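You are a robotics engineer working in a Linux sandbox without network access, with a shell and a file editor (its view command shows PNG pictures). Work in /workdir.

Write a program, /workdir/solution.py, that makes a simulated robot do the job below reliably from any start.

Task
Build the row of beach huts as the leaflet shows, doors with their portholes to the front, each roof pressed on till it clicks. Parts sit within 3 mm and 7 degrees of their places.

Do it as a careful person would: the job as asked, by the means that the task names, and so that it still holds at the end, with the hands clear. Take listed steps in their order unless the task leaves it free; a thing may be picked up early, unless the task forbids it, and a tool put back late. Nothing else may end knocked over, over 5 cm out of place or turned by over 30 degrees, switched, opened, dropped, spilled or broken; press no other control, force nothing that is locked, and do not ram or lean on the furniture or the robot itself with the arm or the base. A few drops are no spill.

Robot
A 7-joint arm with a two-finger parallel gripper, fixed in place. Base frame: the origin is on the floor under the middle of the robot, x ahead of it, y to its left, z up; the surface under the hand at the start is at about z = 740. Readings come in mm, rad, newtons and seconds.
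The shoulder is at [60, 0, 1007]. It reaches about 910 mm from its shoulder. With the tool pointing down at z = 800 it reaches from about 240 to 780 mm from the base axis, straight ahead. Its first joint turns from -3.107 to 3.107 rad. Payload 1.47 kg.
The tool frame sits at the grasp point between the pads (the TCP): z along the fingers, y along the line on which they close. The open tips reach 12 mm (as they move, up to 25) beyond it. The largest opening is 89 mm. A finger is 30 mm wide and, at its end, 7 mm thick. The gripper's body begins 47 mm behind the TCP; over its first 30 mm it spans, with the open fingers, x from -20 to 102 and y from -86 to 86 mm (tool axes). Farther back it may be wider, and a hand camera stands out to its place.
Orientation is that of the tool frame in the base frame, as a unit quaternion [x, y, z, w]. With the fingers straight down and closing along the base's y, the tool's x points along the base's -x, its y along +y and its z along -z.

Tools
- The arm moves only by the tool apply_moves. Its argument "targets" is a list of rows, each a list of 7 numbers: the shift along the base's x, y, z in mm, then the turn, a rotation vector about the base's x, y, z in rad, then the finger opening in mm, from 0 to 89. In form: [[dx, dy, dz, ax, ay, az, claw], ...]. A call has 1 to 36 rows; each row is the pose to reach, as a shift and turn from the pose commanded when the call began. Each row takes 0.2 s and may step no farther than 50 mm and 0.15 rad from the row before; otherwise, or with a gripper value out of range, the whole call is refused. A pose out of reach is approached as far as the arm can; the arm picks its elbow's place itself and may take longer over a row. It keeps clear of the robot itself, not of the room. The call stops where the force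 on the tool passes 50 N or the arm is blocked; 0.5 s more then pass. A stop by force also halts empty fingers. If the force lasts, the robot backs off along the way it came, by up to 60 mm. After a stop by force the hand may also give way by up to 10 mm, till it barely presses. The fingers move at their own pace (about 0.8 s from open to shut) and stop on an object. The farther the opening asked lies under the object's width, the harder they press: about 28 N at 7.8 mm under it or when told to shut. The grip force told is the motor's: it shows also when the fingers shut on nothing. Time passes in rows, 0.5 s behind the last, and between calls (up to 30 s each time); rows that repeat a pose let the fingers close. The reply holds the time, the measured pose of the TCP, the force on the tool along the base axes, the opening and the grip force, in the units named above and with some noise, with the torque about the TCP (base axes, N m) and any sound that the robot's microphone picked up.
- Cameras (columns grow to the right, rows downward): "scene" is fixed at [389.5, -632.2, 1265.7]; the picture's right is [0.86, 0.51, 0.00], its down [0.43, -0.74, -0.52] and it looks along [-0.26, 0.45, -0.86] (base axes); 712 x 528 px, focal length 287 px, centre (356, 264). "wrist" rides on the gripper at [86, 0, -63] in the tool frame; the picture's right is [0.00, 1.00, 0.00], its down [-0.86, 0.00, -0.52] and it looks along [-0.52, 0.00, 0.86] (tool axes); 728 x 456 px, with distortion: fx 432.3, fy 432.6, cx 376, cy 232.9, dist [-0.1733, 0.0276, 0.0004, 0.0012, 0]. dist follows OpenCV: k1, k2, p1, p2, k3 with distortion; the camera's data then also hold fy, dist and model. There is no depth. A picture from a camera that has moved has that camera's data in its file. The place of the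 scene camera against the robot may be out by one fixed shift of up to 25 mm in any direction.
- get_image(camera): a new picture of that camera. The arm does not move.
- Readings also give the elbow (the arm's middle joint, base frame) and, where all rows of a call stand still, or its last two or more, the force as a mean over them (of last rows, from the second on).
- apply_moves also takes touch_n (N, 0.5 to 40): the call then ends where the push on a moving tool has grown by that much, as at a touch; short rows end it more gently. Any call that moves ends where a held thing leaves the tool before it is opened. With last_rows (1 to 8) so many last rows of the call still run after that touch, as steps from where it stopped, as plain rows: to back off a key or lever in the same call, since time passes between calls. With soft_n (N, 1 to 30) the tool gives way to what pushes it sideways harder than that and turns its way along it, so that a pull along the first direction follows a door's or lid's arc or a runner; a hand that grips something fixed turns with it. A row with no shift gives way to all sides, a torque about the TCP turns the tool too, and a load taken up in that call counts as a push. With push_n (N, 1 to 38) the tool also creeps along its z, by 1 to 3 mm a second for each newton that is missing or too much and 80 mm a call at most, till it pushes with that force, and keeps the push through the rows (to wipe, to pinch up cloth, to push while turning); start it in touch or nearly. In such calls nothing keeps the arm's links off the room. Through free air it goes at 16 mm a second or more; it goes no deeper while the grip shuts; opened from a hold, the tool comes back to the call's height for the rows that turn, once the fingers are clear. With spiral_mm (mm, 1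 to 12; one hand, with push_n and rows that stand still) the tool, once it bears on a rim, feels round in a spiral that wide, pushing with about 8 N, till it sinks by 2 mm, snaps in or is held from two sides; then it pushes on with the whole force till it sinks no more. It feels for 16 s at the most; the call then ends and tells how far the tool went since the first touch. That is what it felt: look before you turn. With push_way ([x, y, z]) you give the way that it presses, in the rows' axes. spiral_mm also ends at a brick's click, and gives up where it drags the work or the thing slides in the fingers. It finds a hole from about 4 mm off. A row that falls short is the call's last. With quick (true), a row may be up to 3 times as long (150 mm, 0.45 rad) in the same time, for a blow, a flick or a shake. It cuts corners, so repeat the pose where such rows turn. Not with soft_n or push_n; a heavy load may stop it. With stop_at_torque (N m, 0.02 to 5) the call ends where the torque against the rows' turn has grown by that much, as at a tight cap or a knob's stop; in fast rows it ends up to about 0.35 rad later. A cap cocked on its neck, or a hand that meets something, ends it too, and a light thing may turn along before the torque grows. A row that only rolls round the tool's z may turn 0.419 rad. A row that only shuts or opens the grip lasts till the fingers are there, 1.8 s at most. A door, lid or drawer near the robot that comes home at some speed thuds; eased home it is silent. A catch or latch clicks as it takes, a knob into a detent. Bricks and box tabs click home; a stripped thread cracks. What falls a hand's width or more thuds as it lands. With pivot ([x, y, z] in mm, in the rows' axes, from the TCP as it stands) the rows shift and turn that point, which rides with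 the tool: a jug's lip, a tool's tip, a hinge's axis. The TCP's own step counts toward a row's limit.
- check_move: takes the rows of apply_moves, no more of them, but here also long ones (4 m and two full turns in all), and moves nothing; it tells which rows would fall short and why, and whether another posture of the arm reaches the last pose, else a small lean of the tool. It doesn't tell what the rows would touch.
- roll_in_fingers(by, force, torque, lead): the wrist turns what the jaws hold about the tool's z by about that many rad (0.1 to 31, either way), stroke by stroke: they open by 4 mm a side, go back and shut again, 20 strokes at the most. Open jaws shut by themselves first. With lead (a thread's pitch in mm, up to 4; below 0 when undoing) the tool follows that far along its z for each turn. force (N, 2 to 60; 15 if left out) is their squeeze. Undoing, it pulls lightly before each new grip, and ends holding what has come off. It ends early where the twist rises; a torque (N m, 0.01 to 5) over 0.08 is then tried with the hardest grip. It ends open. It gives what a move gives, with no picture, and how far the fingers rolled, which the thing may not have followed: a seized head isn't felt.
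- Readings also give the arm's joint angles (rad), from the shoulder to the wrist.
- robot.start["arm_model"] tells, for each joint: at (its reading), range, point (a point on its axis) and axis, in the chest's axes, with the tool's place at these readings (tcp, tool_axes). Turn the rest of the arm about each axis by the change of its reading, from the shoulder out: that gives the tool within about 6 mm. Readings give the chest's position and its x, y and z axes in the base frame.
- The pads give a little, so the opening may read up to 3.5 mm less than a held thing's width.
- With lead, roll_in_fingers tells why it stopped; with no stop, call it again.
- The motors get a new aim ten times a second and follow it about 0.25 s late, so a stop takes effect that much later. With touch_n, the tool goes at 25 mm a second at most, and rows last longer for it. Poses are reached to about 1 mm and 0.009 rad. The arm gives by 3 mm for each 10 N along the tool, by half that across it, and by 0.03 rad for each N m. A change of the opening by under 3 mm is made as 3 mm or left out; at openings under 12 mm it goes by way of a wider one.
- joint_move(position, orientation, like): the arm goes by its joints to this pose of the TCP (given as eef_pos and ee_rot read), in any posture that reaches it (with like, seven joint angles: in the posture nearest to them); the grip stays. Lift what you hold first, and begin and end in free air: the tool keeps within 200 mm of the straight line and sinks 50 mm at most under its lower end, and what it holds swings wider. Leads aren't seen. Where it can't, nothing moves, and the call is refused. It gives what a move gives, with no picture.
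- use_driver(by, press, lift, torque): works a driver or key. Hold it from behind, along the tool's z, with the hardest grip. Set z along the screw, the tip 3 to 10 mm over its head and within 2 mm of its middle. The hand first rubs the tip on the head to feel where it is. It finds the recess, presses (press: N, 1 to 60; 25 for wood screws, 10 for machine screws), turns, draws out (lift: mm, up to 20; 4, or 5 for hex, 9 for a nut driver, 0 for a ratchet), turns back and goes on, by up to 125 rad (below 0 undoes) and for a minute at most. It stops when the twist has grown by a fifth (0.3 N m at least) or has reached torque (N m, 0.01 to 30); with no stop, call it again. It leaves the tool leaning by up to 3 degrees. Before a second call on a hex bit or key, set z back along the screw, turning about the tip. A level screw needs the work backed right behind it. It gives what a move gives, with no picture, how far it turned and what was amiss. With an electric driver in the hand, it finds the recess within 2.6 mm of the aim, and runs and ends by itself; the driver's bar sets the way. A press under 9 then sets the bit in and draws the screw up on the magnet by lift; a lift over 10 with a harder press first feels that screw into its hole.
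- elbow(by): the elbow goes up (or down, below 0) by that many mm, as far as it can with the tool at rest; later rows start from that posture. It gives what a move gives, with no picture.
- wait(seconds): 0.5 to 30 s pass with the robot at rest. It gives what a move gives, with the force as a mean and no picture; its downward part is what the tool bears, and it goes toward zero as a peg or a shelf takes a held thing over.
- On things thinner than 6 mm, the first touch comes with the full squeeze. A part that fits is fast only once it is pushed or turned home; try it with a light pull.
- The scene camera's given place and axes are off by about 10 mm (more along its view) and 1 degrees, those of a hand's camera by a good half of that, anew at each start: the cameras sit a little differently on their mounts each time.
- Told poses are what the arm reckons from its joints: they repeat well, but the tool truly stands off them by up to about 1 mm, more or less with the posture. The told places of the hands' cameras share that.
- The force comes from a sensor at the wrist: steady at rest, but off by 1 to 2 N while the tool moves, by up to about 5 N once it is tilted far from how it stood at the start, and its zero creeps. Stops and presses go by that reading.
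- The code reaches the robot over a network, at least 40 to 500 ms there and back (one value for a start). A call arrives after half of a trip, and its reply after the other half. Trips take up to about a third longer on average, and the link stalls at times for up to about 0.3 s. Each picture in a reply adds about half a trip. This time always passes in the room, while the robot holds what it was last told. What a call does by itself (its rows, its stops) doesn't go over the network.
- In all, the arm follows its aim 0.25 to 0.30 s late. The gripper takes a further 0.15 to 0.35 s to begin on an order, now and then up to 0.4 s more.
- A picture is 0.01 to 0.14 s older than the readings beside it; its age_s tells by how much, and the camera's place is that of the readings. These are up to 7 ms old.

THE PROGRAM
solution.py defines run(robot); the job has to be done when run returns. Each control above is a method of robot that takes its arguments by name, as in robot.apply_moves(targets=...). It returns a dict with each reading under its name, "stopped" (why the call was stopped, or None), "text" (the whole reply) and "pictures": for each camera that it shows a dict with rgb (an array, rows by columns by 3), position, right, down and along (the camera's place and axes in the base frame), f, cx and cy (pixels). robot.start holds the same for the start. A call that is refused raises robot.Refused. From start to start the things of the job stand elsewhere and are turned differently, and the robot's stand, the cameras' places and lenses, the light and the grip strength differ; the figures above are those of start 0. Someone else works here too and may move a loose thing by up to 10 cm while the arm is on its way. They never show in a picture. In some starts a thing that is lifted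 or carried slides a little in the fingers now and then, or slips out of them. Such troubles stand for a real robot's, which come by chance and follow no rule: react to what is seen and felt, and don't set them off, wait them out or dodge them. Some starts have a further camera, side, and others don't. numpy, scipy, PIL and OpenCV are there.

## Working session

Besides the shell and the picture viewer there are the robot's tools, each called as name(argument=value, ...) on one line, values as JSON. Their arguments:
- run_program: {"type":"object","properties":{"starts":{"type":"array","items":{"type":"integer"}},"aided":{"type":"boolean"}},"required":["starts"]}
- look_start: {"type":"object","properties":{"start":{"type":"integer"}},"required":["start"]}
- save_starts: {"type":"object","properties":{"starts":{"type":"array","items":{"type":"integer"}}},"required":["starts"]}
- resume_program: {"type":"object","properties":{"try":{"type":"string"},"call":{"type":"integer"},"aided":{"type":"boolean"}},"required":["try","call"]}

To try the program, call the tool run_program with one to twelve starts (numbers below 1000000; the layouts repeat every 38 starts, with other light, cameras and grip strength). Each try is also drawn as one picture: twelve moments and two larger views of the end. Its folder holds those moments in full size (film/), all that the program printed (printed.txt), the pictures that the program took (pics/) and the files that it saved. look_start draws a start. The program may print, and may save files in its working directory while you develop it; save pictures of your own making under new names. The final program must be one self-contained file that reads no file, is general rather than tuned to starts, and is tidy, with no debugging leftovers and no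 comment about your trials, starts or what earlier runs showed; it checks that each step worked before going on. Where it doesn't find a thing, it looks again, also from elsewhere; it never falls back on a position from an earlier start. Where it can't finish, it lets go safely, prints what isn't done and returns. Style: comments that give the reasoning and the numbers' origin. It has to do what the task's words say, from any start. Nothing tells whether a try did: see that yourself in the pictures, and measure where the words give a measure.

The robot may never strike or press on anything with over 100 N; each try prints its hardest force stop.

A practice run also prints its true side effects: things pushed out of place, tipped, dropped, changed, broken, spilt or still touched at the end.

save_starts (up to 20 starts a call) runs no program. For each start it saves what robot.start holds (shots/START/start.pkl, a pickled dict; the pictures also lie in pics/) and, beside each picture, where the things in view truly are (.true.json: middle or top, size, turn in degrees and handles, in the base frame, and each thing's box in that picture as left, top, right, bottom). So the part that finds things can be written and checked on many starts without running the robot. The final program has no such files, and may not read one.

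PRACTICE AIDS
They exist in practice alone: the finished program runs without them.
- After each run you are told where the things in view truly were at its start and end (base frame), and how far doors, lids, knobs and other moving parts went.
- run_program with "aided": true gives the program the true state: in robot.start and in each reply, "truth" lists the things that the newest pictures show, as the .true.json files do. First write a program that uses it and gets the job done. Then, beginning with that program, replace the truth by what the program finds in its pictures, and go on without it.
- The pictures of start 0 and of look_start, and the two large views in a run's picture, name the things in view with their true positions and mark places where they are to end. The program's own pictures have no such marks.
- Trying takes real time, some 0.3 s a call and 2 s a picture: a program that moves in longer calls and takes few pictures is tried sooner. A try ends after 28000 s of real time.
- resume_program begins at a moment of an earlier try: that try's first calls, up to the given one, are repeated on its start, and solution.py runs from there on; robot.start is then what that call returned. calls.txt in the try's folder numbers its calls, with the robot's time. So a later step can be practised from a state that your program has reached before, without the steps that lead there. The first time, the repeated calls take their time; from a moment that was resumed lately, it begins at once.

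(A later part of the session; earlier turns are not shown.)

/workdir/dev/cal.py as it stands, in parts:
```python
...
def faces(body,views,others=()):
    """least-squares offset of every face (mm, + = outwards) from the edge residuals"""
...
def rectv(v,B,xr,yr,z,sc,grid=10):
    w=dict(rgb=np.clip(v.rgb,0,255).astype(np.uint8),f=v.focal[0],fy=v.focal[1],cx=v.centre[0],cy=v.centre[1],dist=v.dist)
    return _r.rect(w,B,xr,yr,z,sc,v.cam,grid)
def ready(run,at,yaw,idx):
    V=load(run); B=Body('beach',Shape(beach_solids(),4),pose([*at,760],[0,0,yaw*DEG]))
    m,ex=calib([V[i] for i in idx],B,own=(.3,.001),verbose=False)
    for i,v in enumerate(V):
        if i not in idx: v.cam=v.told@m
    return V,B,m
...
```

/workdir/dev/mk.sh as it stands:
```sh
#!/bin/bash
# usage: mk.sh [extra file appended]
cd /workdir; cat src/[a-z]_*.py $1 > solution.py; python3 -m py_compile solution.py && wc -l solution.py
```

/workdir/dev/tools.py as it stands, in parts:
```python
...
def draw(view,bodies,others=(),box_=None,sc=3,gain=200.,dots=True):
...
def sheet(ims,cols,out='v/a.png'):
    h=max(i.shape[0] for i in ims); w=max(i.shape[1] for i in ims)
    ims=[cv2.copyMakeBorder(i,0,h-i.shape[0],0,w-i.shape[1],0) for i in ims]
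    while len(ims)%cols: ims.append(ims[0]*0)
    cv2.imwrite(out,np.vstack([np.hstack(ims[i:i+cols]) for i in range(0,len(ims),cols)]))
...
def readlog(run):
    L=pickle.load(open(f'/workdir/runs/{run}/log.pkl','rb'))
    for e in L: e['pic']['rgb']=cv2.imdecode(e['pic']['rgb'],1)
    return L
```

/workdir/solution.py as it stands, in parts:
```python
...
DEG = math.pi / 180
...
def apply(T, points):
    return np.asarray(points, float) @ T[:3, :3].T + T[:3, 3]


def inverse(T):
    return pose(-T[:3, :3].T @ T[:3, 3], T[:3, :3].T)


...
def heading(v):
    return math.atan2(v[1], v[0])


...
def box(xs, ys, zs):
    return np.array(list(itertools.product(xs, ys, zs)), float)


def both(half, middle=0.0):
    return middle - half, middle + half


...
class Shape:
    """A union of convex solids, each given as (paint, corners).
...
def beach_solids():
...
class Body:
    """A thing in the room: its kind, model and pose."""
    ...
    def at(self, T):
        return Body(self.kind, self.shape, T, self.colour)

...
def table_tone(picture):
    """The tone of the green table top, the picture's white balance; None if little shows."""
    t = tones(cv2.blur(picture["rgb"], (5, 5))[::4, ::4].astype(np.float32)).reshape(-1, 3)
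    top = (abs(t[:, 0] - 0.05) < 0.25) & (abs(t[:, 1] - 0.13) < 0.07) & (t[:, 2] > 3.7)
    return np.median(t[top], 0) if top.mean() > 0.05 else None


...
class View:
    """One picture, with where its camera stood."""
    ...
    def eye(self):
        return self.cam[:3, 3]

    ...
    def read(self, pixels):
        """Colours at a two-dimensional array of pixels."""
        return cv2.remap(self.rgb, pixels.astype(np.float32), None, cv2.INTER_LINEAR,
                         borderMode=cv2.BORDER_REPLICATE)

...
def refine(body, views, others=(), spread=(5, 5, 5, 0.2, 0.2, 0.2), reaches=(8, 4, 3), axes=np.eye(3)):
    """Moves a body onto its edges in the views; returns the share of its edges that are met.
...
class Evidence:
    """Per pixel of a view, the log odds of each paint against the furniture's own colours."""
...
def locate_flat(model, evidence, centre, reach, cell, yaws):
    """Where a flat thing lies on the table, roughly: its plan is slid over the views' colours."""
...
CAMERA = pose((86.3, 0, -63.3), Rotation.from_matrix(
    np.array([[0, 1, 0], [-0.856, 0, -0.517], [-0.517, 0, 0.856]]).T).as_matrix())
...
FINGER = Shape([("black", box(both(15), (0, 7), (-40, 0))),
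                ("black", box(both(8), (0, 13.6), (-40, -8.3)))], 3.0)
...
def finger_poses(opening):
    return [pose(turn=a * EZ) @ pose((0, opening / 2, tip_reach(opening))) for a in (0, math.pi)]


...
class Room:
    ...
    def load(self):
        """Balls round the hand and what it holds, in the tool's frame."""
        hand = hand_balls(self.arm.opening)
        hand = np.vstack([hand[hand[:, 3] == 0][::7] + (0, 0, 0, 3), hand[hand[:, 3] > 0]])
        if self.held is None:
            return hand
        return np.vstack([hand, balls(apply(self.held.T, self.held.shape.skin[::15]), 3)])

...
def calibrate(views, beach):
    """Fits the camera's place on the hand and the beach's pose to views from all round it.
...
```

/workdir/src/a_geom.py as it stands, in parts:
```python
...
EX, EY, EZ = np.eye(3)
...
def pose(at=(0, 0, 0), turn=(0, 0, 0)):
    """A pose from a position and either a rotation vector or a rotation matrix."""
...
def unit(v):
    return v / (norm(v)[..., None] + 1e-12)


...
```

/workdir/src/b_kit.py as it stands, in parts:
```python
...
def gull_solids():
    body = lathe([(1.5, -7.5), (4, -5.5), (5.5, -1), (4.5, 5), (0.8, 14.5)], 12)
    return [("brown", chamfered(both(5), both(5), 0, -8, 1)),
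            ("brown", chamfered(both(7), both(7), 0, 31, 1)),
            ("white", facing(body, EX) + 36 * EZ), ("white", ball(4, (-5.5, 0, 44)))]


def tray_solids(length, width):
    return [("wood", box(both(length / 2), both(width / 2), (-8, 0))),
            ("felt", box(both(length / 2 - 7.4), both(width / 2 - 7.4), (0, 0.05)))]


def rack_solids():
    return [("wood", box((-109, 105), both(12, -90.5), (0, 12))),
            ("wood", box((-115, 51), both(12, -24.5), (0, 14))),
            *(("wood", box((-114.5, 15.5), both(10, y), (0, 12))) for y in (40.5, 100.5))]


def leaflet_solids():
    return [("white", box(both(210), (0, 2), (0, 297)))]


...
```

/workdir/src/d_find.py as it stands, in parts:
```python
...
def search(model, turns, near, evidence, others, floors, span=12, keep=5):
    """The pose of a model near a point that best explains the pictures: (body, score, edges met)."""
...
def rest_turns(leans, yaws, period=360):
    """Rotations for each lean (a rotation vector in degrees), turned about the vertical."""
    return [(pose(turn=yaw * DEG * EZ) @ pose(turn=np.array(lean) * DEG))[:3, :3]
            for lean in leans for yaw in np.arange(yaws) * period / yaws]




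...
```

run_program(starts=[1,8,9,11,15,20,22,25,29,35], aided=true)

```text
start 1: the program ran to its end; ended at 100 s after 62 calls; force stops 0; side effects: none; picture: runs/010_start1/film.png
truly, at the start (base frame, mm): model beach middle [520.0, -429.0, 756.0], turned -135.0 degrees; red beach hut middle [646.0, -225.0, 774.0], turned -140.0 degrees; yellow hut door middle [329.0, -583.0, 775.0], turned -135.0 degrees; finial middle [93.0, -685.0, 760.0], turned 128.0 degrees; yellow beach hut middle [726.0, -46.0, 774.0], turned -140.0 degrees; blue hut door middle [371.0, -626.0, 775.0], turned -135.0 degrees; finial middle [190.0, -585.0, 768.0], turned -51.0 degrees; green beach hut middle [591.0, -158.0, 774.0], turned -140.0 degrees; red hut door middle [279.0, -633.0, 775.0], turned -135.0 degrees; finial middle [257.0, -607.0, 768.0], turned 85.0 degrees; blue beach hut middle [659.0, -102.0, 774.0], turned -140.0 degrees; green hut door middle [322.0, -675.0, 775.0], turned -135.0 degrees; finial middle [247.0, -677.0, 768.0], turned 156.0 degrees; rowing boat middle [229.0, -456.0, 759.0], turned -178.0 degrees; gull post middle [145.0, -503.0, 768.0], turned 58.0 degrees; parasol middle [42.0, -652.0, 771.0], turned 51.0 degrees
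truly, at the end (base frame, mm): model beach middle [520.0, -429.0, 756.0], turned -135.0 degrees; red beach hut middle [646.0, -225.0, 774.0], turned -140.0 degrees; yellow hut door middle [329.0, -583.0, 775.0], turned -135.0 degrees; finial middle [93.0, -685.0, 760.0], turned 128.0 degrees; yellow beach hut middle [726.0, -46.0, 774.0], turned -140.0 degrees; blue hut door middle [371.0, -626.0, 775.0], turned -135.0 degrees; finial middle [190.0, -585.0, 768.0], turned -51.0 degrees; green beach hut middle [591.0, -158.0, 774.0], turned -140.0 degrees; red hut door middle [279.0, -633.0, 775.0], turned -135.0 degrees; finial middle [257.0, -607.0, 768.0], turned 85.0 degrees; blue beach hut middle [659.0, -102.0, 774.0], turned -140.0 degrees; green hut door middle [322.0, -675.0, 775.0], turned -135.0 degrees; finial middle [247.0, -677.0, 768.0], turned 156.0 degrees; rowing boat middle [229.0, -456.0, 759.0], turned -178.0 degrees; gull post middle [145.0, -503.0, 768.0], turned 58.0 degrees; parasol middle [42.0, -652.0, 771.0], turned 51.0 degrees
touch 760.0999999999999

start 8: the program ran to its end; ended at 85 s after 57 calls; force stops 0; side effects: none; picture: runs/010_start8/film.png
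truly, at the start (base frame, mm): model beach middle [387.0, -368.0, 756.0], turned -137.0 degrees; red beach hut middle [511.0, -166.0, 774.0], turned -132.0 degrees; yellow hut door middle [187.0, -513.0, 775.0], turned -135.0 degrees; finial middle [-50.0, -586.0, 758.0], turned 29.0 degrees; yellow beach hut middle [563.0, 23.0, 774.0], turned -132.0 degrees; blue hut door middle [230.0, -555.0, 775.0], turned -135.0 degrees; finial middle [120.0, -488.0, 770.0], turned -135.0 degrees; green beach hut middle [446.0, -108.0, 774.0], turned -132.0 degrees; red hut door middle [138.0, -562.0, 775.0], turned -135.0 degrees; finial middle [88.0, -520.0, 770.0], turned -135.0 degrees; blue beach hut middle [504.0, -43.0, 774.0], turned -132.0 degrees; green hut door middle [180.0, -605.0, 775.0], turned -135.0 degrees; finial middle [85.0, -582.0, 768.0], turned 49.0 degrees; rowing boat middle [132.0, -294.0, 751.0], turned 103.0 degrees; gull post middle [57.0, -688.0, 776.0], turned 43.0 degrees; parasol middle [277.0, -595.0, 770.0], turned -82.0 degrees
truly, at the end (base frame, mm): model beach middle [387.0, -368.0, 756.0], turned -137.0 degrees; red beach hut middle [511.0, -166.0, 774.0], turned -132.0 degrees; yellow hut door middle [187.0, -513.0, 775.0], turned -135.0 degrees; finial middle [-50.0, -586.0, 758.0], turned 29.0 degrees; yellow beach hut middle [563.0, 23.0, 774.0], turned -132.0 degrees; blue hut door middle [230.0, -555.0, 775.0], turned -135.0 degrees; finial middle [120.0, -488.0, 770.0], turned -135.0 degrees; green beach hut middle [446.0, -108.0, 774.0], turned -132.0 degrees; red hut door middle [138.0, -562.0, 775.0], turned -135.0 degrees; finial middle [88.0, -520.0, 770.0], turned -135.0 degrees; blue beach hut middle [504.0,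 -43.0, 774.0], turned -132.0 degrees; green hut door middle [180.0, -605.0, 775.0], turned -135.0 degrees; finial middle [85.0, -582.0, 768.0], turned 49.0 degrees; rowing boat middle [132.0, -294.0, 751.0], turned 103.0 degrees; gull post middle [57.0, -688.0, 776.0], turned 43.0 degrees; parasol middle [277.0, -595.0, 770.0], turned -82.0 degrees
touch 760.0090909090909

start 9: the program ran to its end; ended at 105 s after 57 calls; force stops 0; side effects: none; picture: runs/010_start9/film.png
truly, at the start (base frame, mm): model beach middle [417.0, -333.0, 756.0], turned -137.0 degrees; red beach hut middle [553.0, -140.0, 774.0], turned -144.0 degrees; yellow hut door middle [258.0, -513.0, 775.0], turned -135.0 degrees; finial middle [228.0, -262.0, 760.0], turned 83.0 degrees; yellow beach hut middle [644.0, 34.0, 774.0], turned -144.0 degrees; blue hut door middle [300.0, -555.0, 775.0], turned -135.0 degrees; finial middle [133.0, -499.0, 768.0], turned -29.0 degrees; green beach hut middle [502.0, -69.0, 774.0], turned -144.0 degrees; red hut door middle [208.0, -562.0, 775.0], turned -135.0 degrees; finial middle [178.0, -481.0, 770.0], turned -83.0 degrees; blue beach hut middle [573.0, -18.0, 774.0], turned -144.0 degrees; green hut door middle [251.0, -605.0, 775.0], turned -135.0 degrees; finial middle [215.0, -511.0, 754.0], turned 44.0 degrees; rowing boat middle [356.0, -605.0, 751.0], turned -142.0 degrees; gull post middle [65.0, -472.0, 776.0], turned -144.0 degrees; parasol middle [35.0, -646.0, 771.0], turned -27.0 degrees
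truly, at the end (base frame, mm): model beach middle [417.0, -333.0, 756.0], turned -137.0 degrees; red beach hut middle [553.0, -140.0, 774.0], turned -144.0 degrees; yellow hut door middle [258.0, -513.0, 775.0], turned -135.0 degrees; finial middle [228.0, -262.0, 760.0], turned 83.0 degrees; yellow beach hut middle [644.0, 34.0, 774.0], turned -144.0 degrees; blue hut door middle [300.0, -555.0, 775.0], turned -135.0 degrees; green beach hut middle [502.0, -69.0, 774.0], turned -144.0 degrees; red hut door middle [208.0, -562.0, 775.0], turned -135.0 degrees; blue beach hut middle [573.0, -18.0, 774.0], turned -144.0 degrees; green hut door middle [251.0, -605.0, 775.0], turned -135.0 degrees; rowing boat middle [356.0, -605.0, 751.0], turned -142.0 degrees; gull post middle [65.0, -472.0, 776.0], turned -144.0 degrees; parasol middle [35.0, -646.0, 771.0], turned -27.0 degrees; hut roof middle [633.0, -72.0, 762.0], turned 149.0 degrees; hut roof middle [747.0, -107.0, 762.0], turned -144.0 degrees; hut roof middle [676.0, -158.0, 762.0], turned -144.0 degrees
touch 760.0018181818182

start 11: the program ran to its end; ended at 84 s after 59 calls; force stops 0; side effects: none; picture: runs/010_start11/film.png
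truly, at the start (base frame, mm): model beach middle [534.0, -377.0, 756.0], turned -131.0 degrees; red beach hut middle [636.0, -147.0, 774.0], turned -52.0 degrees; yellow hut door middle [331.0, -513.0, 775.0], turned -136.0 degrees; finial middle [355.0, -535.0, 768.0], turned 135.0 degrees; yellow beach hut middle [700.0, 34.0, 774.0], turned -138.0 degrees; blue hut door middle [373.0, -556.0, 775.0], turned -136.0 degrees; finial middle [225.0, -570.0, 768.0], turned 179.0 degrees; green beach hut middle [569.0, -83.0, 774.0], turned -138.0 degrees; red hut door middle [281.0, -562.0, 775.0], turned -136.0 degrees; finial middle [176.0, -530.0, 768.0], turned 74.0 degrees; blue beach hut middle [634.0, -24.0, 774.0], turned -138.0 degrees; green hut door middle [322.0, -605.0, 775.0], turned -136.0 degrees; finial middle [277.0, -526.0, 768.0], turned -82.0 degrees; rowing boat middle [326.0, -663.0, 751.0], turned -68.0 degrees; gull post middle [417.0, -602.0, 768.0], turned -162.0 degrees; parasol middle [97.0, -498.0, 768.0], turned 39.0 degrees
truly, at the end (base frame, mm): model beach middle [534.0, -377.0, 756.0], turned -131.0 degrees; red beach hut middle [636.0, -147.0, 774.0], turned -52.0 degrees; yellow hut door middle [331.0, -513.0, 775.0], turned -136.0 degrees; yellow beach hut middle [700.0, 34.0, 774.0], turned -138.0 degrees; blue hut door middle [373.0, -556.0, 775.0], turned -136.0 degrees; finial middle [225.0, -570.0, 768.0], turned 179.0 degrees; green beach hut middle [569.0, -83.0, 774.0], turned -138.0 degrees; red hut door middle [281.0, -562.0, 775.0], turned -136.0 degrees; finial middle [176.0, -530.0, 768.0], turned 74.0 degrees; blue beach hut middle [634.0, -24.0, 774.0], turned -138.0 degrees; green hut door middle [322.0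, -605.0, 775.0], turned -136.0 degrees; finial middle [277.0, -526.0, 768.0], turned -82.0 degrees; rowing boat middle [326.0, -663.0, 751.0], turned -68.0 degrees; gull post middle [417.0, -602.0, 768.0], turned -162.0 degrees; parasol middle [97.0, -498.0, 768.0], turned 39.0 degrees; lifebuoy middle [187.0, -756.0, 745.0], turned 99.0 degrees
touch 759.8072727272727

start 15: the program ran to its end; ended at 91 s after 56 calls; force stops 0; side effects: none; picture: runs/010_start15/film.png
truly, at the start (base frame, mm): model beach middle [409.0, -284.0, 756.0], turned -137.0 degrees; red beach hut middle [548.0, -80.0, 774.0], turned -129.0 degrees; yellow hut door middle [260.0, -451.0, 775.0], turned -132.0 degrees; yellow beach hut middle [592.0, 111.0, 774.0], turned -129.0 degrees; blue hut door middle [305.0, -491.0, 775.0], turned -132.0 degrees; finial middle [134.0, -450.0, 768.0], turned -57.0 degrees; green beach hut middle [481.0, -26.0, 774.0], turned -129.0 degrees; red hut door middle [213.0, -503.0, 775.0], turned -132.0 degrees; finial middle [200.0, -480.0, 768.0], turned 87.0 degrees; blue beach hut middle [536.0, 43.0, 774.0], turned -129.0 degrees; green hut door middle [258.0, -543.0, 775.0], turned -132.0 degrees; rowing boat middle [11.0, -563.0, 753.0], turned -51.0 degrees; gull post middle [50.0, -395.0, 748.0], turned 90.0 degrees; parasol middle [96.0, -635.0, 770.0], turned 72.0 degrees; lifebuoy middle [188.0, -239.0, 745.0], turned -54.0 degrees; hut roof middle [604.0, -12.0, 762.0], turned -129.0 degrees
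truly, at the end (base frame, mm): model beach middle [387.0, -228.0, 756.0], turned -136.0 degrees; red beach hut middle [548.0, -80.0, 774.0], turned -129.0 degrees; yellow hut door middle [260.0, -451.0, 775.0], turned -132.0 degrees; yellow beach hut middle [592.0, 111.0, 774.0], turned -129.0 degrees; blue hut door middle [305.0, -491.0, 775.0], turned -132.0 degrees; finial middle [134.0, -450.0, 768.0], turned -57.0 degrees; green beach hut middle [481.0, -26.0, 774.0], turned -129.0 degrees; red hut door middle [213.0, -503.0, 775.0], turned -132.0 degrees; finial middle [200.0, -480.0, 768.0], turned 87.0 degrees; blue beach hut middle [536.0, 43.0, 774.0], turned -129.0 degrees; green hut door middle [258.0, -543.0, 775.0], turned -132.0 degrees; rowing boat middle [11.0, -563.0, 753.0], turned -51.0 degrees; gull post middle [50.0, -395.0, 748.0], turned 90.0 degrees; parasol middle [96.0, -635.0, 770.0], turned 72.0 degrees; lifebuoy middle [188.0, -239.0, 745.0], turned -54.0 degrees; hut roof middle [604.0, -12.0, 762.0], turned -129.0 degrees
touch 766.2018181818181

start 20: the program ran to its end; ended at 105 s after 60 calls; force stops 0; side effects: none; picture: runs/010_start20/film.png
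truly, at the start (base frame, mm): model beach middle [481.0, -347.0, 756.0], turned -146.0 degrees; red beach hut middle [570.0, -118.0, 774.0], turned -134.0 degrees; yellow hut door middle [293.0, -477.0, 775.0], turned -135.0 degrees; yellow beach hut middle [630.0, 69.0, 774.0], turned -134.0 degrees; blue hut door middle [336.0, -520.0, 775.0], turned -135.0 degrees; finial middle [167.0, -477.0, 768.0], turned 171.0 degrees; green beach hut middle [507.0, -57.0, 774.0], turned -134.0 degrees; red hut door middle [244.0, -527.0, 775.0], turned -135.0 degrees; finial middle [237.0, -489.0, 768.0], turned -35.0 degrees; blue beach hut middle [569.0, 6.0, 774.0], turned -134.0 degrees; green hut door middle [286.0, -569.0, 775.0], turned -135.0 degrees; finial middle [195.0, -438.0, 768.0], turned 51.0 degrees; rowing boat middle [191.0, -396.0, 764.0], turned -135.0 degrees; gull post middle [182.0, -659.0, 776.0], turned 135.0 degrees; parasol middle [106.0, -559.0, 778.0], turned 43.0 degrees; lifebuoy middle [125.0, -373.0, 745.0], turned 2.0 degrees
truly, at the end (base frame, mm): model beach middle [481.0, -347.0, 756.0], turned -146.0 degrees; red beach hut middle [570.0, -118.0, 774.0], turned -134.0 degrees; yellow hut door middle [293.0, -477.0, 775.0], turned -135.0 degrees; yellow beach hut middle [630.0, 69.0, 774.0], turned -134.0 degrees; blue hut door middle [336.0, -520.0, 775.0], turned -135.0 degrees; finial middle [167.0, -477.0, 768.0], turned 171.0 degrees; green beach hut middle [507.0, -57.0, 774.0], turned -134.0 degrees; red hut door middle [244.0, -527.0, 775.0], turned -135.0 degrees; finial middle [237.0, -489.0, 768.0], turned -35.0 degrees; blue beach hut middle [569.0, 6.0, 774.0], turned -134.0 degrees; green hut door middle [286.0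, -569.0, 775.0], turned -135.0 degrees; finial middle [195.0, -438.0, 768.0], turned 51.0 degrees; rowing boat middle [191.0, -396.0, 764.0], turned -135.0 degrees; gull post middle [182.0, -659.0, 776.0], turned 135.0 degrees; parasol middle [106.0, -559.0, 778.0], turned 43.0 degrees; lifebuoy middle [125.0, -373.0, 745.0], turned 2.0 degrees
touch 759.9

start 22: the program ran to its end; ended at 93 s after 57 calls; force stops 0; side effects: none; picture: runs/010_start22/film.png
truly, at the start (base frame, mm): model beach middle [374.0, -362.0, 756.0], turned -137.0 degrees; red beach hut middle [550.0, -213.0, 774.0], turned -140.0 degrees; yellow hut door middle [223.0, -548.0, 775.0], turned -135.0 degrees; finial middle [-56.0, -588.0, 760.0], turned 149.0 degrees; yellow beach hut middle [629.0, -33.0, 774.0], turned -140.0 degrees; blue hut door middle [265.0, -590.0, 775.0], turned -135.0 degrees; finial middle [113.0, -622.0, 768.0], turned 6.0 degrees; green beach hut middle [494.0, -147.0, 774.0], turned -140.0 degrees; red hut door middle [173.0, -598.0, 775.0], turned -135.0 degrees; finial middle [60.0, -575.0, 754.0], turned -130.0 degrees; blue beach hut middle [547.0, -85.0, 774.0], turned 88.0 degrees; green hut door middle [216.0, -640.0, 775.0], turned -135.0 degrees; finial middle [160.0, -574.0, 768.0], turned -82.0 degrees; rowing boat middle [88.0, -410.0, 751.0], turned -92.0 degrees; gull post middle [68.0, -639.0, 776.0], turned 40.0 degrees; parasol middle [106.0, -772.0, 770.0], turned 102.0 degrees
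truly, at the end (base frame, mm): model beach middle [374.0, -362.0, 756.0], turned -137.0 degrees; red beach hut middle [550.0, -213.0, 774.0], turned -140.0 degrees; yellow hut door middle [223.0, -548.0, 775.0], turned -135.0 degrees; finial middle [-56.0, -588.0, 760.0], turned 149.0 degrees; yellow beach hut middle [629.0, -33.0, 774.0], turned -140.0 degrees; blue hut door middle [265.0, -590.0, 775.0], turned -135.0 degrees; finial middle [113.0, -622.0, 768.0], turned 6.0 degrees; green beach hut middle [494.0, -147.0, 774.0], turned -140.0 degrees; red hut door middle [173.0, -598.0, 775.0], turned -135.0 degrees; finial middle [60.0, -575.0, 754.0], turned -130.0 degrees; blue beach hut middle [547.0, -85.0, 774.0], turned 88.0 degrees; green hut door middle [216.0, -640.0, 775.0], turned -135.0 degrees; finial middle [160.0, -574.0, 768.0], turned -82.0 degrees; rowing boat middle [88.0, -410.0, 751.0], turned -92.0 degrees; gull post middle [68.0, -639.0, 776.0], turned 40.0 degrees; parasol middle [106.0, -772.0, 770.0], turned 102.0 degrees
touch 759.9

start 25: the program ran to its end; ended at 94 s after 59 calls; force stops 0; side effects: none; picture: runs/010_start25/film.png
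truly, at the start (base frame, mm): model beach middle [384.0, -380.0, 756.0], turned -127.0 degrees; red beach hut middle [510.0, -180.0, 774.0], turned -135.0 degrees; yellow hut door middle [223.0, -548.0, 775.0], turned -135.0 degrees; finial middle [-60.0, -605.0, 760.0], turned -155.0 degrees; yellow beach hut middle [573.0, 6.0, 774.0], turned -135.0 degrees; blue hut door middle [265.0, -590.0, 775.0], turned -135.0 degrees; finial middle [109.0, -525.0, 768.0], turned 12.0 degrees; green beach hut middle [462.0, -116.0, 774.0], turned -169.0 degrees; red hut door middle [173.0, -598.0, 775.0], turned -135.0 degrees; finial middle [146.0, -592.0, 768.0], turned 33.0 degrees; blue beach hut middle [511.0, -56.0, 774.0], turned -135.0 degrees; green hut door middle [216.0, -640.0, 775.0], turned -135.0 degrees; finial middle [107.0, -626.0, 768.0], turned 150.0 degrees; rowing boat middle [123.0, -774.0, 756.0], turned 55.0 degrees; gull post middle [14.0, -523.0, 776.0], turned 83.0 degrees; parasol middle [49.0, -750.0, 770.0], turned 7.0 degrees
truly, at the end (base frame, mm): model beach middle [384.0, -380.0, 756.0], turned -127.0 degrees; red beach hut middle [510.0, -180.0, 774.0], turned -135.0 degrees; yellow hut door middle [223.0, -548.0, 775.0], turned -135.0 degrees; finial middle [-60.0, -605.0, 760.0], turned -155.0 degrees; yellow beach hut middle [573.0, 6.0, 774.0], turned -135.0 degrees; blue hut door middle [265.0, -590.0, 775.0], turned -135.0 degrees; finial middle [109.0, -525.0, 768.0], turned 12.0 degrees; green beach hut middle [462.0, -116.0, 774.0], turned -169.0 degrees; red hut door middle [173.0, -598.0, 775.0], turned -135.0 degrees; finial middle [146.0, -592.0, 768.0], turned 33.0 degrees; blue beach hut middle [511.0, -56.0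, 774.0], turned -135.0 degrees; green hut door middle [216.0, -640.0, 775.0], turned -135.0 degrees; finial middle [107.0, -626.0, 768.0], turned 150.0 degrees; rowing boat middle [123.0, -774.0, 756.0], turned 55.0 degrees; gull post middle [14.0, -523.0, 776.0], turned 83.0 degrees; parasol middle [49.0, -750.0, 770.0], turned 7.0 degrees
touch 759.9

start 29: the program ran to its end; ended at 87 s after 57 calls; force stops 0; side effects: none; picture: runs/010_start29/film.png
truly, at the start (base frame, mm): model beach middle [452.0, -318.0, 756.0], turned -133.0 degrees; red beach hut middle [583.0, -130.0, 774.0], turned -139.0 degrees; yellow hut door middle [293.0, -477.0, 775.0], turned -135.0 degrees; finial middle [276.0, -225.0, 760.0], turned -71.0 degrees; yellow beach hut middle [657.0, 52.0, 774.0], turned -139.0 degrees; blue hut door middle [336.0, -520.0, 775.0], turned -135.0 degrees; finial middle [223.0, -495.0, 768.0], turned -101.0 degrees; green beach hut middle [525.0, -65.0, 774.0], turned -139.0 degrees; red hut door middle [244.0, -527.0, 775.0], turned -135.0 degrees; finial middle [188.0, -556.0, 754.0], turned -135.0 degrees; blue beach hut middle [591.0, -7.0, 774.0], turned -139.0 degrees; green hut door middle [286.0, -569.0, 775.0], turned -135.0 degrees; finial middle [177.0, -454.0, 768.0], turned -89.0 degrees; rowing boat middle [252.0, -679.0, 753.0], turned 13.0 degrees; gull post middle [304.0, -648.0, 768.0], turned 23.0 degrees; parasol middle [131.0, -677.0, 770.0], turned 29.0 degrees
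truly, at the end (base frame, mm): model beach middle [452.0, -318.0, 756.0], turned -133.0 degrees; red beach hut middle [583.0, -130.0, 774.0], turned -139.0 degrees; yellow hut door middle [293.0, -477.0, 775.0], turned -135.0 degrees; finial middle [276.0, -225.0, 760.0], turned -71.0 degrees; yellow beach hut middle [657.0, 52.0, 774.0], turned -139.0 degrees; blue hut door middle [336.0, -520.0, 775.0], turned -135.0 degrees; finial middle [223.0, -495.0, 768.0], turned -101.0 degrees; green beach hut middle [525.0, -65.0, 774.0], turned -139.0 degrees; red hut door middle [244.0, -527.0, 775.0], turned -135.0 degrees; finial middle [188.0, -556.0, 754.0], turned -135.0 degrees; blue beach hut middle [591.0, -7.0, 774.0], turned -139.0 degrees; green hut door middle [286.0, -569.0, 775.0], turned -135.0 degrees; finial middle [177.0, -454.0, 768.0], turned -89.0 degrees; rowing boat middle [252.0, -679.0, 753.0], turned 13.0 degrees; gull post middle [304.0, -648.0, 768.0], turned 23.0 degrees; parasol middle [131.0, -677.0, 770.0], turned 29.0 degrees
touch 759.8

start 35: the program ran to its end; ended at 87 s after 57 calls; force stops 0; side effects: none; picture: runs/010_start35/film.png
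truly, at the start (base frame, mm): model beach middle [364.0, 377.0, 756.0], turned -40.0 degrees; red beach hut middle [197.0, 535.0, 774.0], turned -48.0 degrees; yellow hut door middle [559.0, 216.0, 775.0], turned -49.0 degrees; finial middle [522.0, 212.0, 768.0], turned -167.0 degrees; yellow beach hut middle [14.0, 608.0, 774.0], turned -48.0 degrees; blue hut door middle [604.0, 255.0, 775.0], turned -49.0 degrees; finial middle [602.0, 128.0, 768.0], turned 79.0 degrees; green beach hut middle [132.0, 477.0, 774.0], turned -48.0 degrees; red hut door middle [606.0, 163.0, 775.0], turned -49.0 degrees; finial middle [656.0, 135.0, 768.0], turned -66.0 degrees; blue beach hut middle [73.0, 543.0, 774.0], turned -48.0 degrees; green hut door middle [651.0, 203.0, 775.0], turned -49.0 degrees; finial middle [590.0, 83.0, 770.0], turned -49.0 degrees; rowing boat middle [287.0, 205.0, 751.0], turned 130.0 degrees; gull post middle [554.0, 72.0, 776.0], turned 72.0 degrees; parasol middle [772.0, 88.0, 770.0], turned -121.0 degrees
truly, at the end (base frame, mm): model beach middle [364.0, 377.0, 756.0], turned -40.0 degrees; red beach hut middle [197.0, 535.0, 774.0], turned -48.0 degrees; yellow hut door middle [559.0, 216.0, 775.0], turned -49.0 degrees; finial middle [522.0, 212.0, 768.0], turned -167.0 degrees; yellow beach hut middle [14.0, 608.0, 774.0], turned -48.0 degrees; blue hut door middle [604.0, 255.0, 775.0], turned -49.0 degrees; finial middle [602.0, 128.0, 768.0], turned 79.0 degrees; green beach hut middle [132.0, 477.0, 774.0], turned -48.0 degrees; red hut door middle [606.0, 163.0, 775.0], turned -49.0 degrees; finial middle [656.0, 135.0, 768.0], turned -66.0 degrees; blue beach hut middle [73.0, 543.0, 774.0], turned -48.0 degrees; green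 hut door middle [651.0, 203.0, 775.0], turned -49.0 degrees; finial middle [590.0, 83.0, 770.0], turned -49.0 degrees; rowing boat middle [287.0, 205.0, 751.0], turned 130.0 degrees; gull post middle [554.0, 72.0, 776.0], turned 72.0 degrees; parasol middle [772.0, 88.0, 770.0], turned -121.0 degrees
touch 760.0999999999999
```

```bash
cd /workdir
cat > dev/sv.py <<'E'
exec(open('/workdir/dev/tools.py').read())
import glob,time
RUNS={int(r.split('start')[1]):r.split('/')[-1] for r in sorted(glob.glob('/workdir/runs/01[01]_*'))}
BEACH=Body('beach',Shape(beach_solids(),4),np.eye(4))
def survey(s,fresh=False):
    L=readlog(RUNS[s]); bal=np.median([t for t in (table_tone(e['pic']) for e in L[2:]) if t is not None],0); V=[]
    for e in L:
        v=View(e['pic'],bal); v.tag=e['tag']; v.tool=v.told@inverse(CAMERA); v.opening=e['last']['gripper_width']
        v.blinds=[Body('finger',FINGER,v.tool@T) for T in finger_poses(v.opening)]; V.append(v)
    truth={}
    for e in L[4:]:
        for t in e['truth']: truth[t['name'],tuple(t['centre'])]=t
    f=f'/workdir/runs/{RUNS[s]}/cal.pkl'
    if fresh or not os.path.exists(f):
        vs=V[3:8]; B,sc=locate_flat(BEACH,[Evidence(v) for v in vs],L[0]['B'][:3,3]*(1,1,0)+(0,0,760),110,4,heading(L[0]['B'][:3,0])+np.arange(-24,25,3)*DEG)
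        m,met=calibrate(vs,B); pickle.dump((m,met,B.T,[v.cam for v in vs]),open(f,'wb'))
    m,met,BT,cams=pickle.load(open(f,'rb'))
    for v in V: v.cam=v.told@m
    for v,c in zip(V[3:8],cams): v.cam=c
    return V,BEACH.at(BT),list(truth.values()),m,met,L[0]['L']
E
cat > /tmp/r.py <<'E'
exec(open('/workdir/dev/sv.py').read())
ims=[]
for s in RUNS:
    t=time.time(); V,B,T,m,met,L=survey(s,True); b=[x for x in T if x['name']=='model beach'][0]
    H=Body('h',Shape([(p,apply(P,c)) for P in finger_poses(V[3].opening) for p,c in [("black", box(both(15), (0, 7), (-40, 0))),("black", box(both(8), (0, 13.6), (-40, -8.3)))]],1),V[3].tool)
    vs=[]
    for v in V[3:8]:
        v.cam=V[3].told@m; v.blinds=[]; vs.append(v)
    mt=refine(H,vs,spread=(3,3,3,.001,.001,.001),reaches=(12,6,3))
    print(s,len(T),(B.T[:3,3]-b['centre']),round(heading(B.T[:3,0])/DEG-b['yaw'],1),m[:3,3],met,'fing',(inverse(V[3].tool)@H.T)[:3,3],round(mt,2),round(time.time()-t,1))
    if len(ims)<2: ims.append(draw(vs[1],[H],box_=(60,290,260,456),sc=3.4,gain=150)); faces(H,vs) if 0 else 0
sheet(ims,2)
E
python3 /tmp/r.py
```

```text
1 16 [-0.69 -0.81  4.  ] -0.4 [1.17 1.24 0.52] [0.66 0.59 0.51 0.53 0.56] fing [ 0.86 -0.16 -2.54] 0.34 1.4
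11 17 [-0.33 -0.42  4.  ] 0.1 [-1.84  1.76 10.69] [0.62 0.59 0.46 0.6  0.54] fing [ 0.59  0.22 -2.37] 0.35 1.6
15 18 [ 0.3  -0.25  4.  ] 0.1 [ 1.14  1.88 -2.81] [0.65 0.5  0.41 0.49 0.63] fing [ 0.78  0.29 -2.32] 0.34 1.3
20 17 [-0.08  1.22  4.  ] -0.3 [-0.84 -3.31 -3.69] [0.7  0.54 0.5  0.57 0.58] fing [ 0.79  0.18 -2.2 ] 0.36 1.3
22 16 [-0.35  0.01  4.  ] -0.1 [  0.78  -0.34 -12.36] [0.65 0.54 0.47 0.54 0.55] fing [ 1.26  0.16 -2.92] 0.38 1.2
25 16 [-0.66 -0.82  4.  ] 0.2 [ 0.19 -9.45  5.72] [0.62 0.55 0.51 0.54 0.54] fing [ 0.64  0.04 -2.47] 0.38 1.3
29 16 [0.83 0.6  4.  ] 0.4 [-5.13  2.47 -6.54] [0.6  0.54 0.5  0.55 0.54] fing [ 0.91  0.04 -2.79] 0.36 1.3
35 16 [-0.8   1.01  4.  ] -0.1 [1.1  2.06 2.47] [0.58 0.59 0.42 0.55 0.54] fing [ 0.95  0.22 -2.39] 0.33 1.3
8 16 [-0.08  1.05  4.  ] -0.1 [3.49 7.4  3.16] [0.63 0.62 0.51 0.6  0.57] fing [ 0.78 -0.19 -2.63] 0.35 1.3
9 20 [-1.09  0.27  4.  ] 0.1 [-2.7  -0.71 -4.38] [0.61 0.56 0.48 0.53 0.58] fing [ 1.07  0.08 -2.61] 0.38 1.2
```

View /workdir/v/a.png

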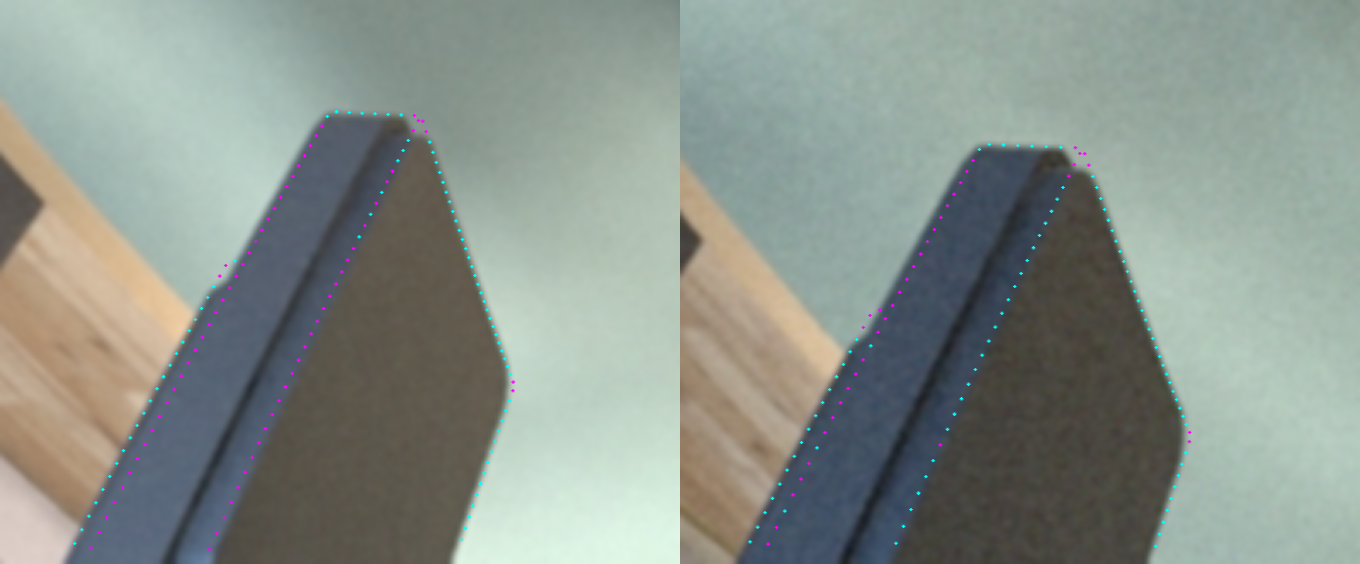

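```bash
cd /workdir; cat > /tmp/r.py <<'E'
exec(open('/workdir/dev/sv.py').read())
ims=[]
TR=[Body('tray',Shape(tray_solids(269.5,259.5)+rack_solids(),5),np.eye(4)),Body('tray',Shape(tray_solids(270,240),5),np.eye(4))]
for s in RUNS:
    V,B,T,m,met,L=survey(s); o=str(s)
    for M,tag,c in zip(TR,('right','left'),((320,-50,-12),(-340,-100,-12))):
        vs=[v for v in V if v.tag==tag]; t=time.time()
        b,sc=locate_flat(M,[Evidence(v) for v in vs],apply(B.T,c),140,4,heading(B.T[:3,0])+np.arange(-30,31,3)*DEG)
        mt=refine(b,vs,spread=(5,5,.5,.002,.002,.05),reaches=(24,12,6,3)); D=inverse(B.T)@b.T
        o+=f' | {D[:3,3]} {heading(D[:3,0])/DEG:.1f} {sc:.2f} {mt:.2f} {time.time()-t:.1f}'
        if s in (8,25): faces(b,vs); ims.append(draw(vs[1],[b],sc=600))
    print(o)
sheet(ims,2)
E
python3 /tmp/r.py
```

```text
1 | [329.61 -63.58 -12.42] 0.4 0.56 0.47 0.8 | [-321.26  -58.3   -11.94] -4.9 0.41 0.40 0.5
11 | [ 317.7  -110.66  -12.03] -4.7 0.48 0.42 0.9 | [-322.05  -77.81  -11.88] -7.3 0.39 0.41 0.5
15 | [333.35  38.32 -11.42] 3.9 0.39 0.48 0.8 | [-304.54  -13.17  -11.8 ] 7.0 0.25 0.45 0.5
20 | [319.31 -17.67 -11.18] 11.2 0.42 0.46 0.8 | [-289.13 -150.19  -12.63] 12.0 0.54 0.44 0.5
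22 | [324.02  -2.89 -11.49] 2.1 0.40 0.50 0.8 | [-318.33    5.07  -12.58] -2.7 0.33 0.38 0.5Traceback (most recent call last):
  File "/tmp/r.py", line 11, in <module>
    if s in (8,25): faces(b,vs); ims.append(draw(vs[1],[b],sc=600))
                    ^^^^^
NameError: name 'faces' is not defined
```

```bash
cd /workdir; sed -i "1s/.*/exec(open('\/workdir\/dev\/cal.py').read())/" dev/sv.py; sed -i 's/^for s in RUNS:/for s in (8,25):/' /tmp/r.py; python3 /tmp/r.py
```

```text
0 wood:  x-134.8>-134.94 y-129.8>-129.97 z0.0>-0.37 y129.8>129.69 x134.8>134.96
1 felt:  x-127.3>-127.20 y-122.3>-122.43 z-0.0>0.44 z0.1>0.16 y122.3>121.98 x127.3>127.36
2 wood:  x-109.0>-109.62 y-102.5>-102.35 z12.0>11.88 y-78.5>-78.47 x105.0>105.09
3 wood:  x-115.0>-115.02 y-36.5>-36.21 z14.0>14.07 y-12.5>-13.73 x51.0>50.39
4 wood:  x-114.5>-114.77 y30.5>30.89 y50.5>49.47 x15.5>15.02
5 wood:  y90.5>90.91 y110.5>109.36
0 wood:  x-135.0>-135.05 y-120.0>-120.00 z0.0>-0.14 x135.0>134.88
1 felt:  x-127.6>-127.43 y-112.6>-112.63 z0.1>0.26 x127.6>127.26
8 | [331.14 -65.99 -11.43] 2.2 0.51 0.49 0.8 | [-314.7   -80.93  -12.36] 5.4 0.39 0.43 0.5
0 wood:  x-134.8>-134.84 y-129.8>-129.87 z0.0>-0.29 y129.8>129.79 x134.8>134.92
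1 felt:  x-127.3>-127.24 y-122.3>-122.35 z-0.0>0.30 z0.1>0.14 y122.3>122.04 x127.3>127.32
2 wood:  x-109.0>-109.66 y-102.5>-102.30 z12.0>11.97 y-78.5>-78.43 x105.0>105.05
3 wood:  x-115.0>-115.07 y-36.5>-36.34 z14.0>14.06 y-12.5>-13.82 x51.0>50.26
4 wood:  x-114.5>-114.59 y30.5>30.91 y50.5>49.36 x15.5>15.10
5 wood:  y90.5>90.95 y110.5>109.28
0 wood:  x-135.0>-134.85 y-120.0>-120.03 z0.0>-0.05 x135.0>134.80
1 felt:  x-127.6>-127.29 y-112.6>-112.61 z0.1>0.24 x127.6>127.29
25 | [309.29 -80.27 -11.59] -8.3 0.53 0.45 0.8 | [-324.6   -15.22  -12.06] -8.4 0.27 0.42 0.5
```

View /workdir/v/a.png

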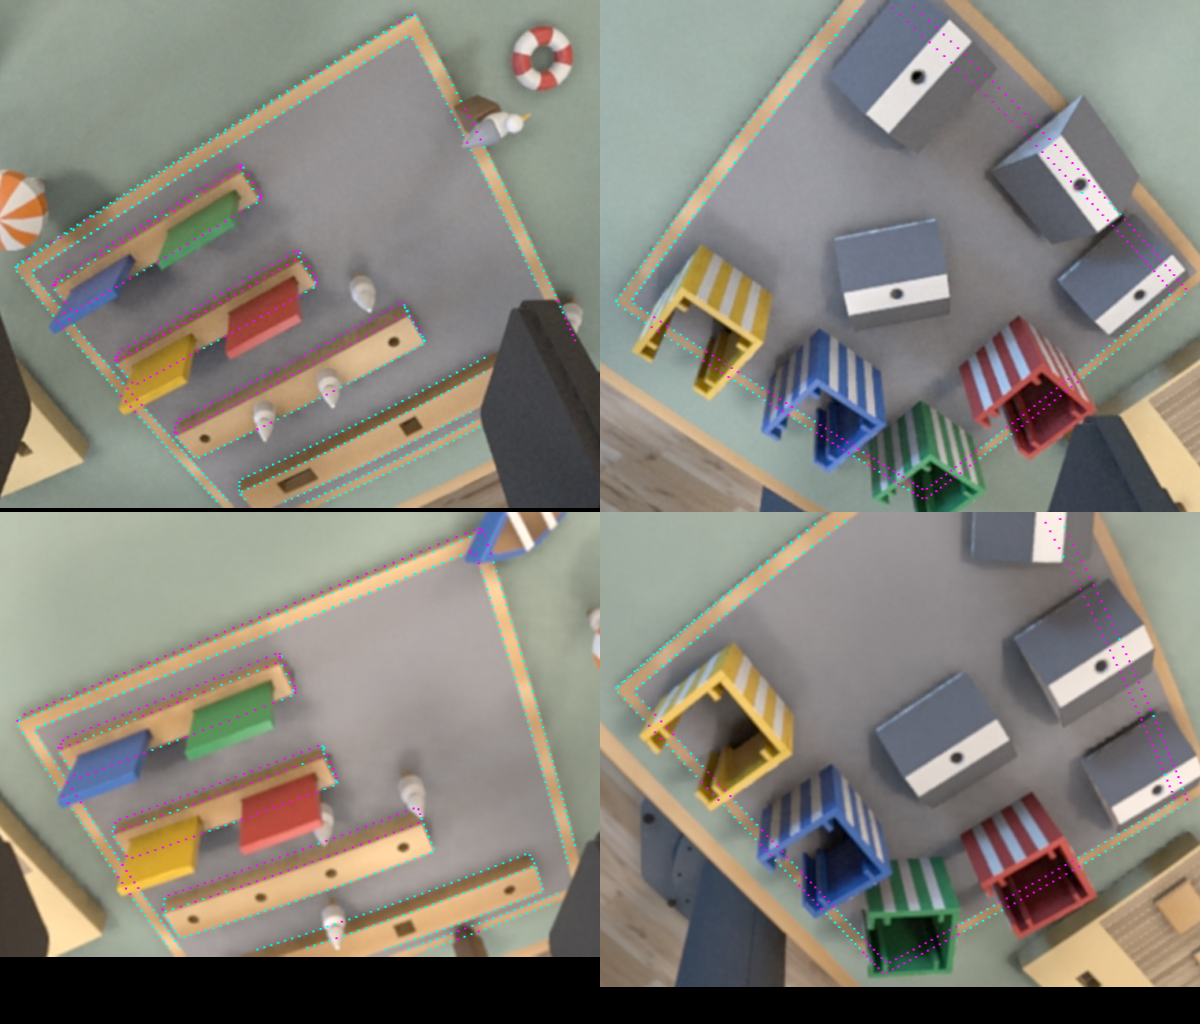

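```bash
cd /workdir; python3 - <<'E'
s=open('/workdir/src/b_kit.py').read()
a=s.index('def rack_solids'); b=s.index('def leaflet_solids')
s=s[:a]+'''def rack_solids():
    return [("wood", box((-109.7, 105), (-102.3, -78.4), (0, 12))),
            ("wood", box((-115, 50.3), (-36.3, -13.7), (0, 14))),
            *(("wood", box((-115, 15), both(9.2, y), (0, 12))) for y in (40.1, 100.1))]


'''+s[b:]
s=s.replace('length / 2 - 7.4','length / 2 - 7.7').replace('width / 2 - 7.4','width / 2 - 7.7')
open('/workdir/src/b_kit.py','w').write(s)
E
cat > /tmp/r.py <<'E'
exec(open('/workdir/dev/sv.py').read())
for s in (8,25):
    V,B,T,m,met,L=survey(s); vs=[v for v in V if v.tag=='left']
    for w in (260,270):
        b,sc=locate_flat(Body('tray',Shape(tray_solids(270,w),5),np.eye(4)),[Evidence(v) for v in vs],apply(B.T,(-340,-100,-12)),140,4,heading(B.T[:3,0])+np.arange(-30,31,3)*DEG)
        print(w,refine(b,vs,spread=(5,5,.5,.002,.002,.05),reaches=(24,12,6,3))); faces(b,vs)
V,B,m=ready('008_start32',(475,-348),-141,range(12))
W,B2,m2=ready('008_start10',(391,-355),-130,range(3,10))
ims=[]
for vs,near,turns,fl in ((V[28:32],(2,-509),rest_turns([(0,-86,0),(90,0,0),(-90,0,0)],24),[740]),(W[23:26],(310,-653),rest_turns([(0,0,0)],24),[748])):
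    b,sc,met=search(Body('g',Shape(gull_solids()),np.eye(4)),turns,np.array(near),[Evidence(v) for v in vs],[],fl)
    print(Rotation.from_matrix(b.T[:3,:3]).as_euler('xyz',True),apply(b.T,b.shape.all)[:,2].min())
    for v in vs:
        d=unit(apply(inverse(b.T),v.eye)-b.shape.middle); k=abs(d).argmax(); print(d)
        F=[pose(turn=np.array([EY,EZ,EX]).T),pose(turn=np.array([EX,EZ,-EY]).T),pose((0,-25,38))][k]
        ims.append(rectv(v,b.T@F,(-20,22),(-12,54),0,8,5))
sheet(ims,4)
E
python3 /tmp/r.py
```

```text
260 0.5070266055955264
0 wood:  x-135.0>-134.96 y-130.0>-129.79 z0.0>-0.11 y130.0>129.96 x135.0>134.90
1 felt:  x-127.3>-127.32 y-122.3>-122.39 z0.1>0.25 y122.3>122.23 x127.3>127.30
270 0.44219991431247996
0 wood:  x-135.0>-134.96 y-135.0>-134.82 z0.0>-0.11 x135.0>134.90
1 felt:  x-127.3>-127.32 y-127.3>-127.42 z0.1>0.16 x127.3>127.32
260 0.49197228988219505
0 wood:  x-135.0>-134.83 y-130.0>-129.84 z0.0>-0.01 y130.0>129.90 x135.0>134.79
1 felt:  x-127.3>-127.27 y-122.3>-122.35 z0.1>0.22 y122.3>122.24 x127.3>127.27
270 0.43835675470710633
0 wood:  x-135.0>-134.84 y-135.0>-134.87 z0.0>-0.04 x135.0>134.79
1 felt:  x-127.3>-127.28 y-127.3>-127.38 z0.1>0.17 x127.3>127.27
[  3.14 -86.23  47.52] 740.7114693419986
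[ 0.97  0.2  -0.1 ]
[ 0.81 -0.12 -0.57]
[0.76 0.63 0.13]
[ 0.62  0.39 -0.68]
[ 0.24 -0.01 57.64] 750.3654177805394
[0.65 0.1  0.76]
[-0.3   0.58  0.75]
[0.55 0.62 0.55]
```

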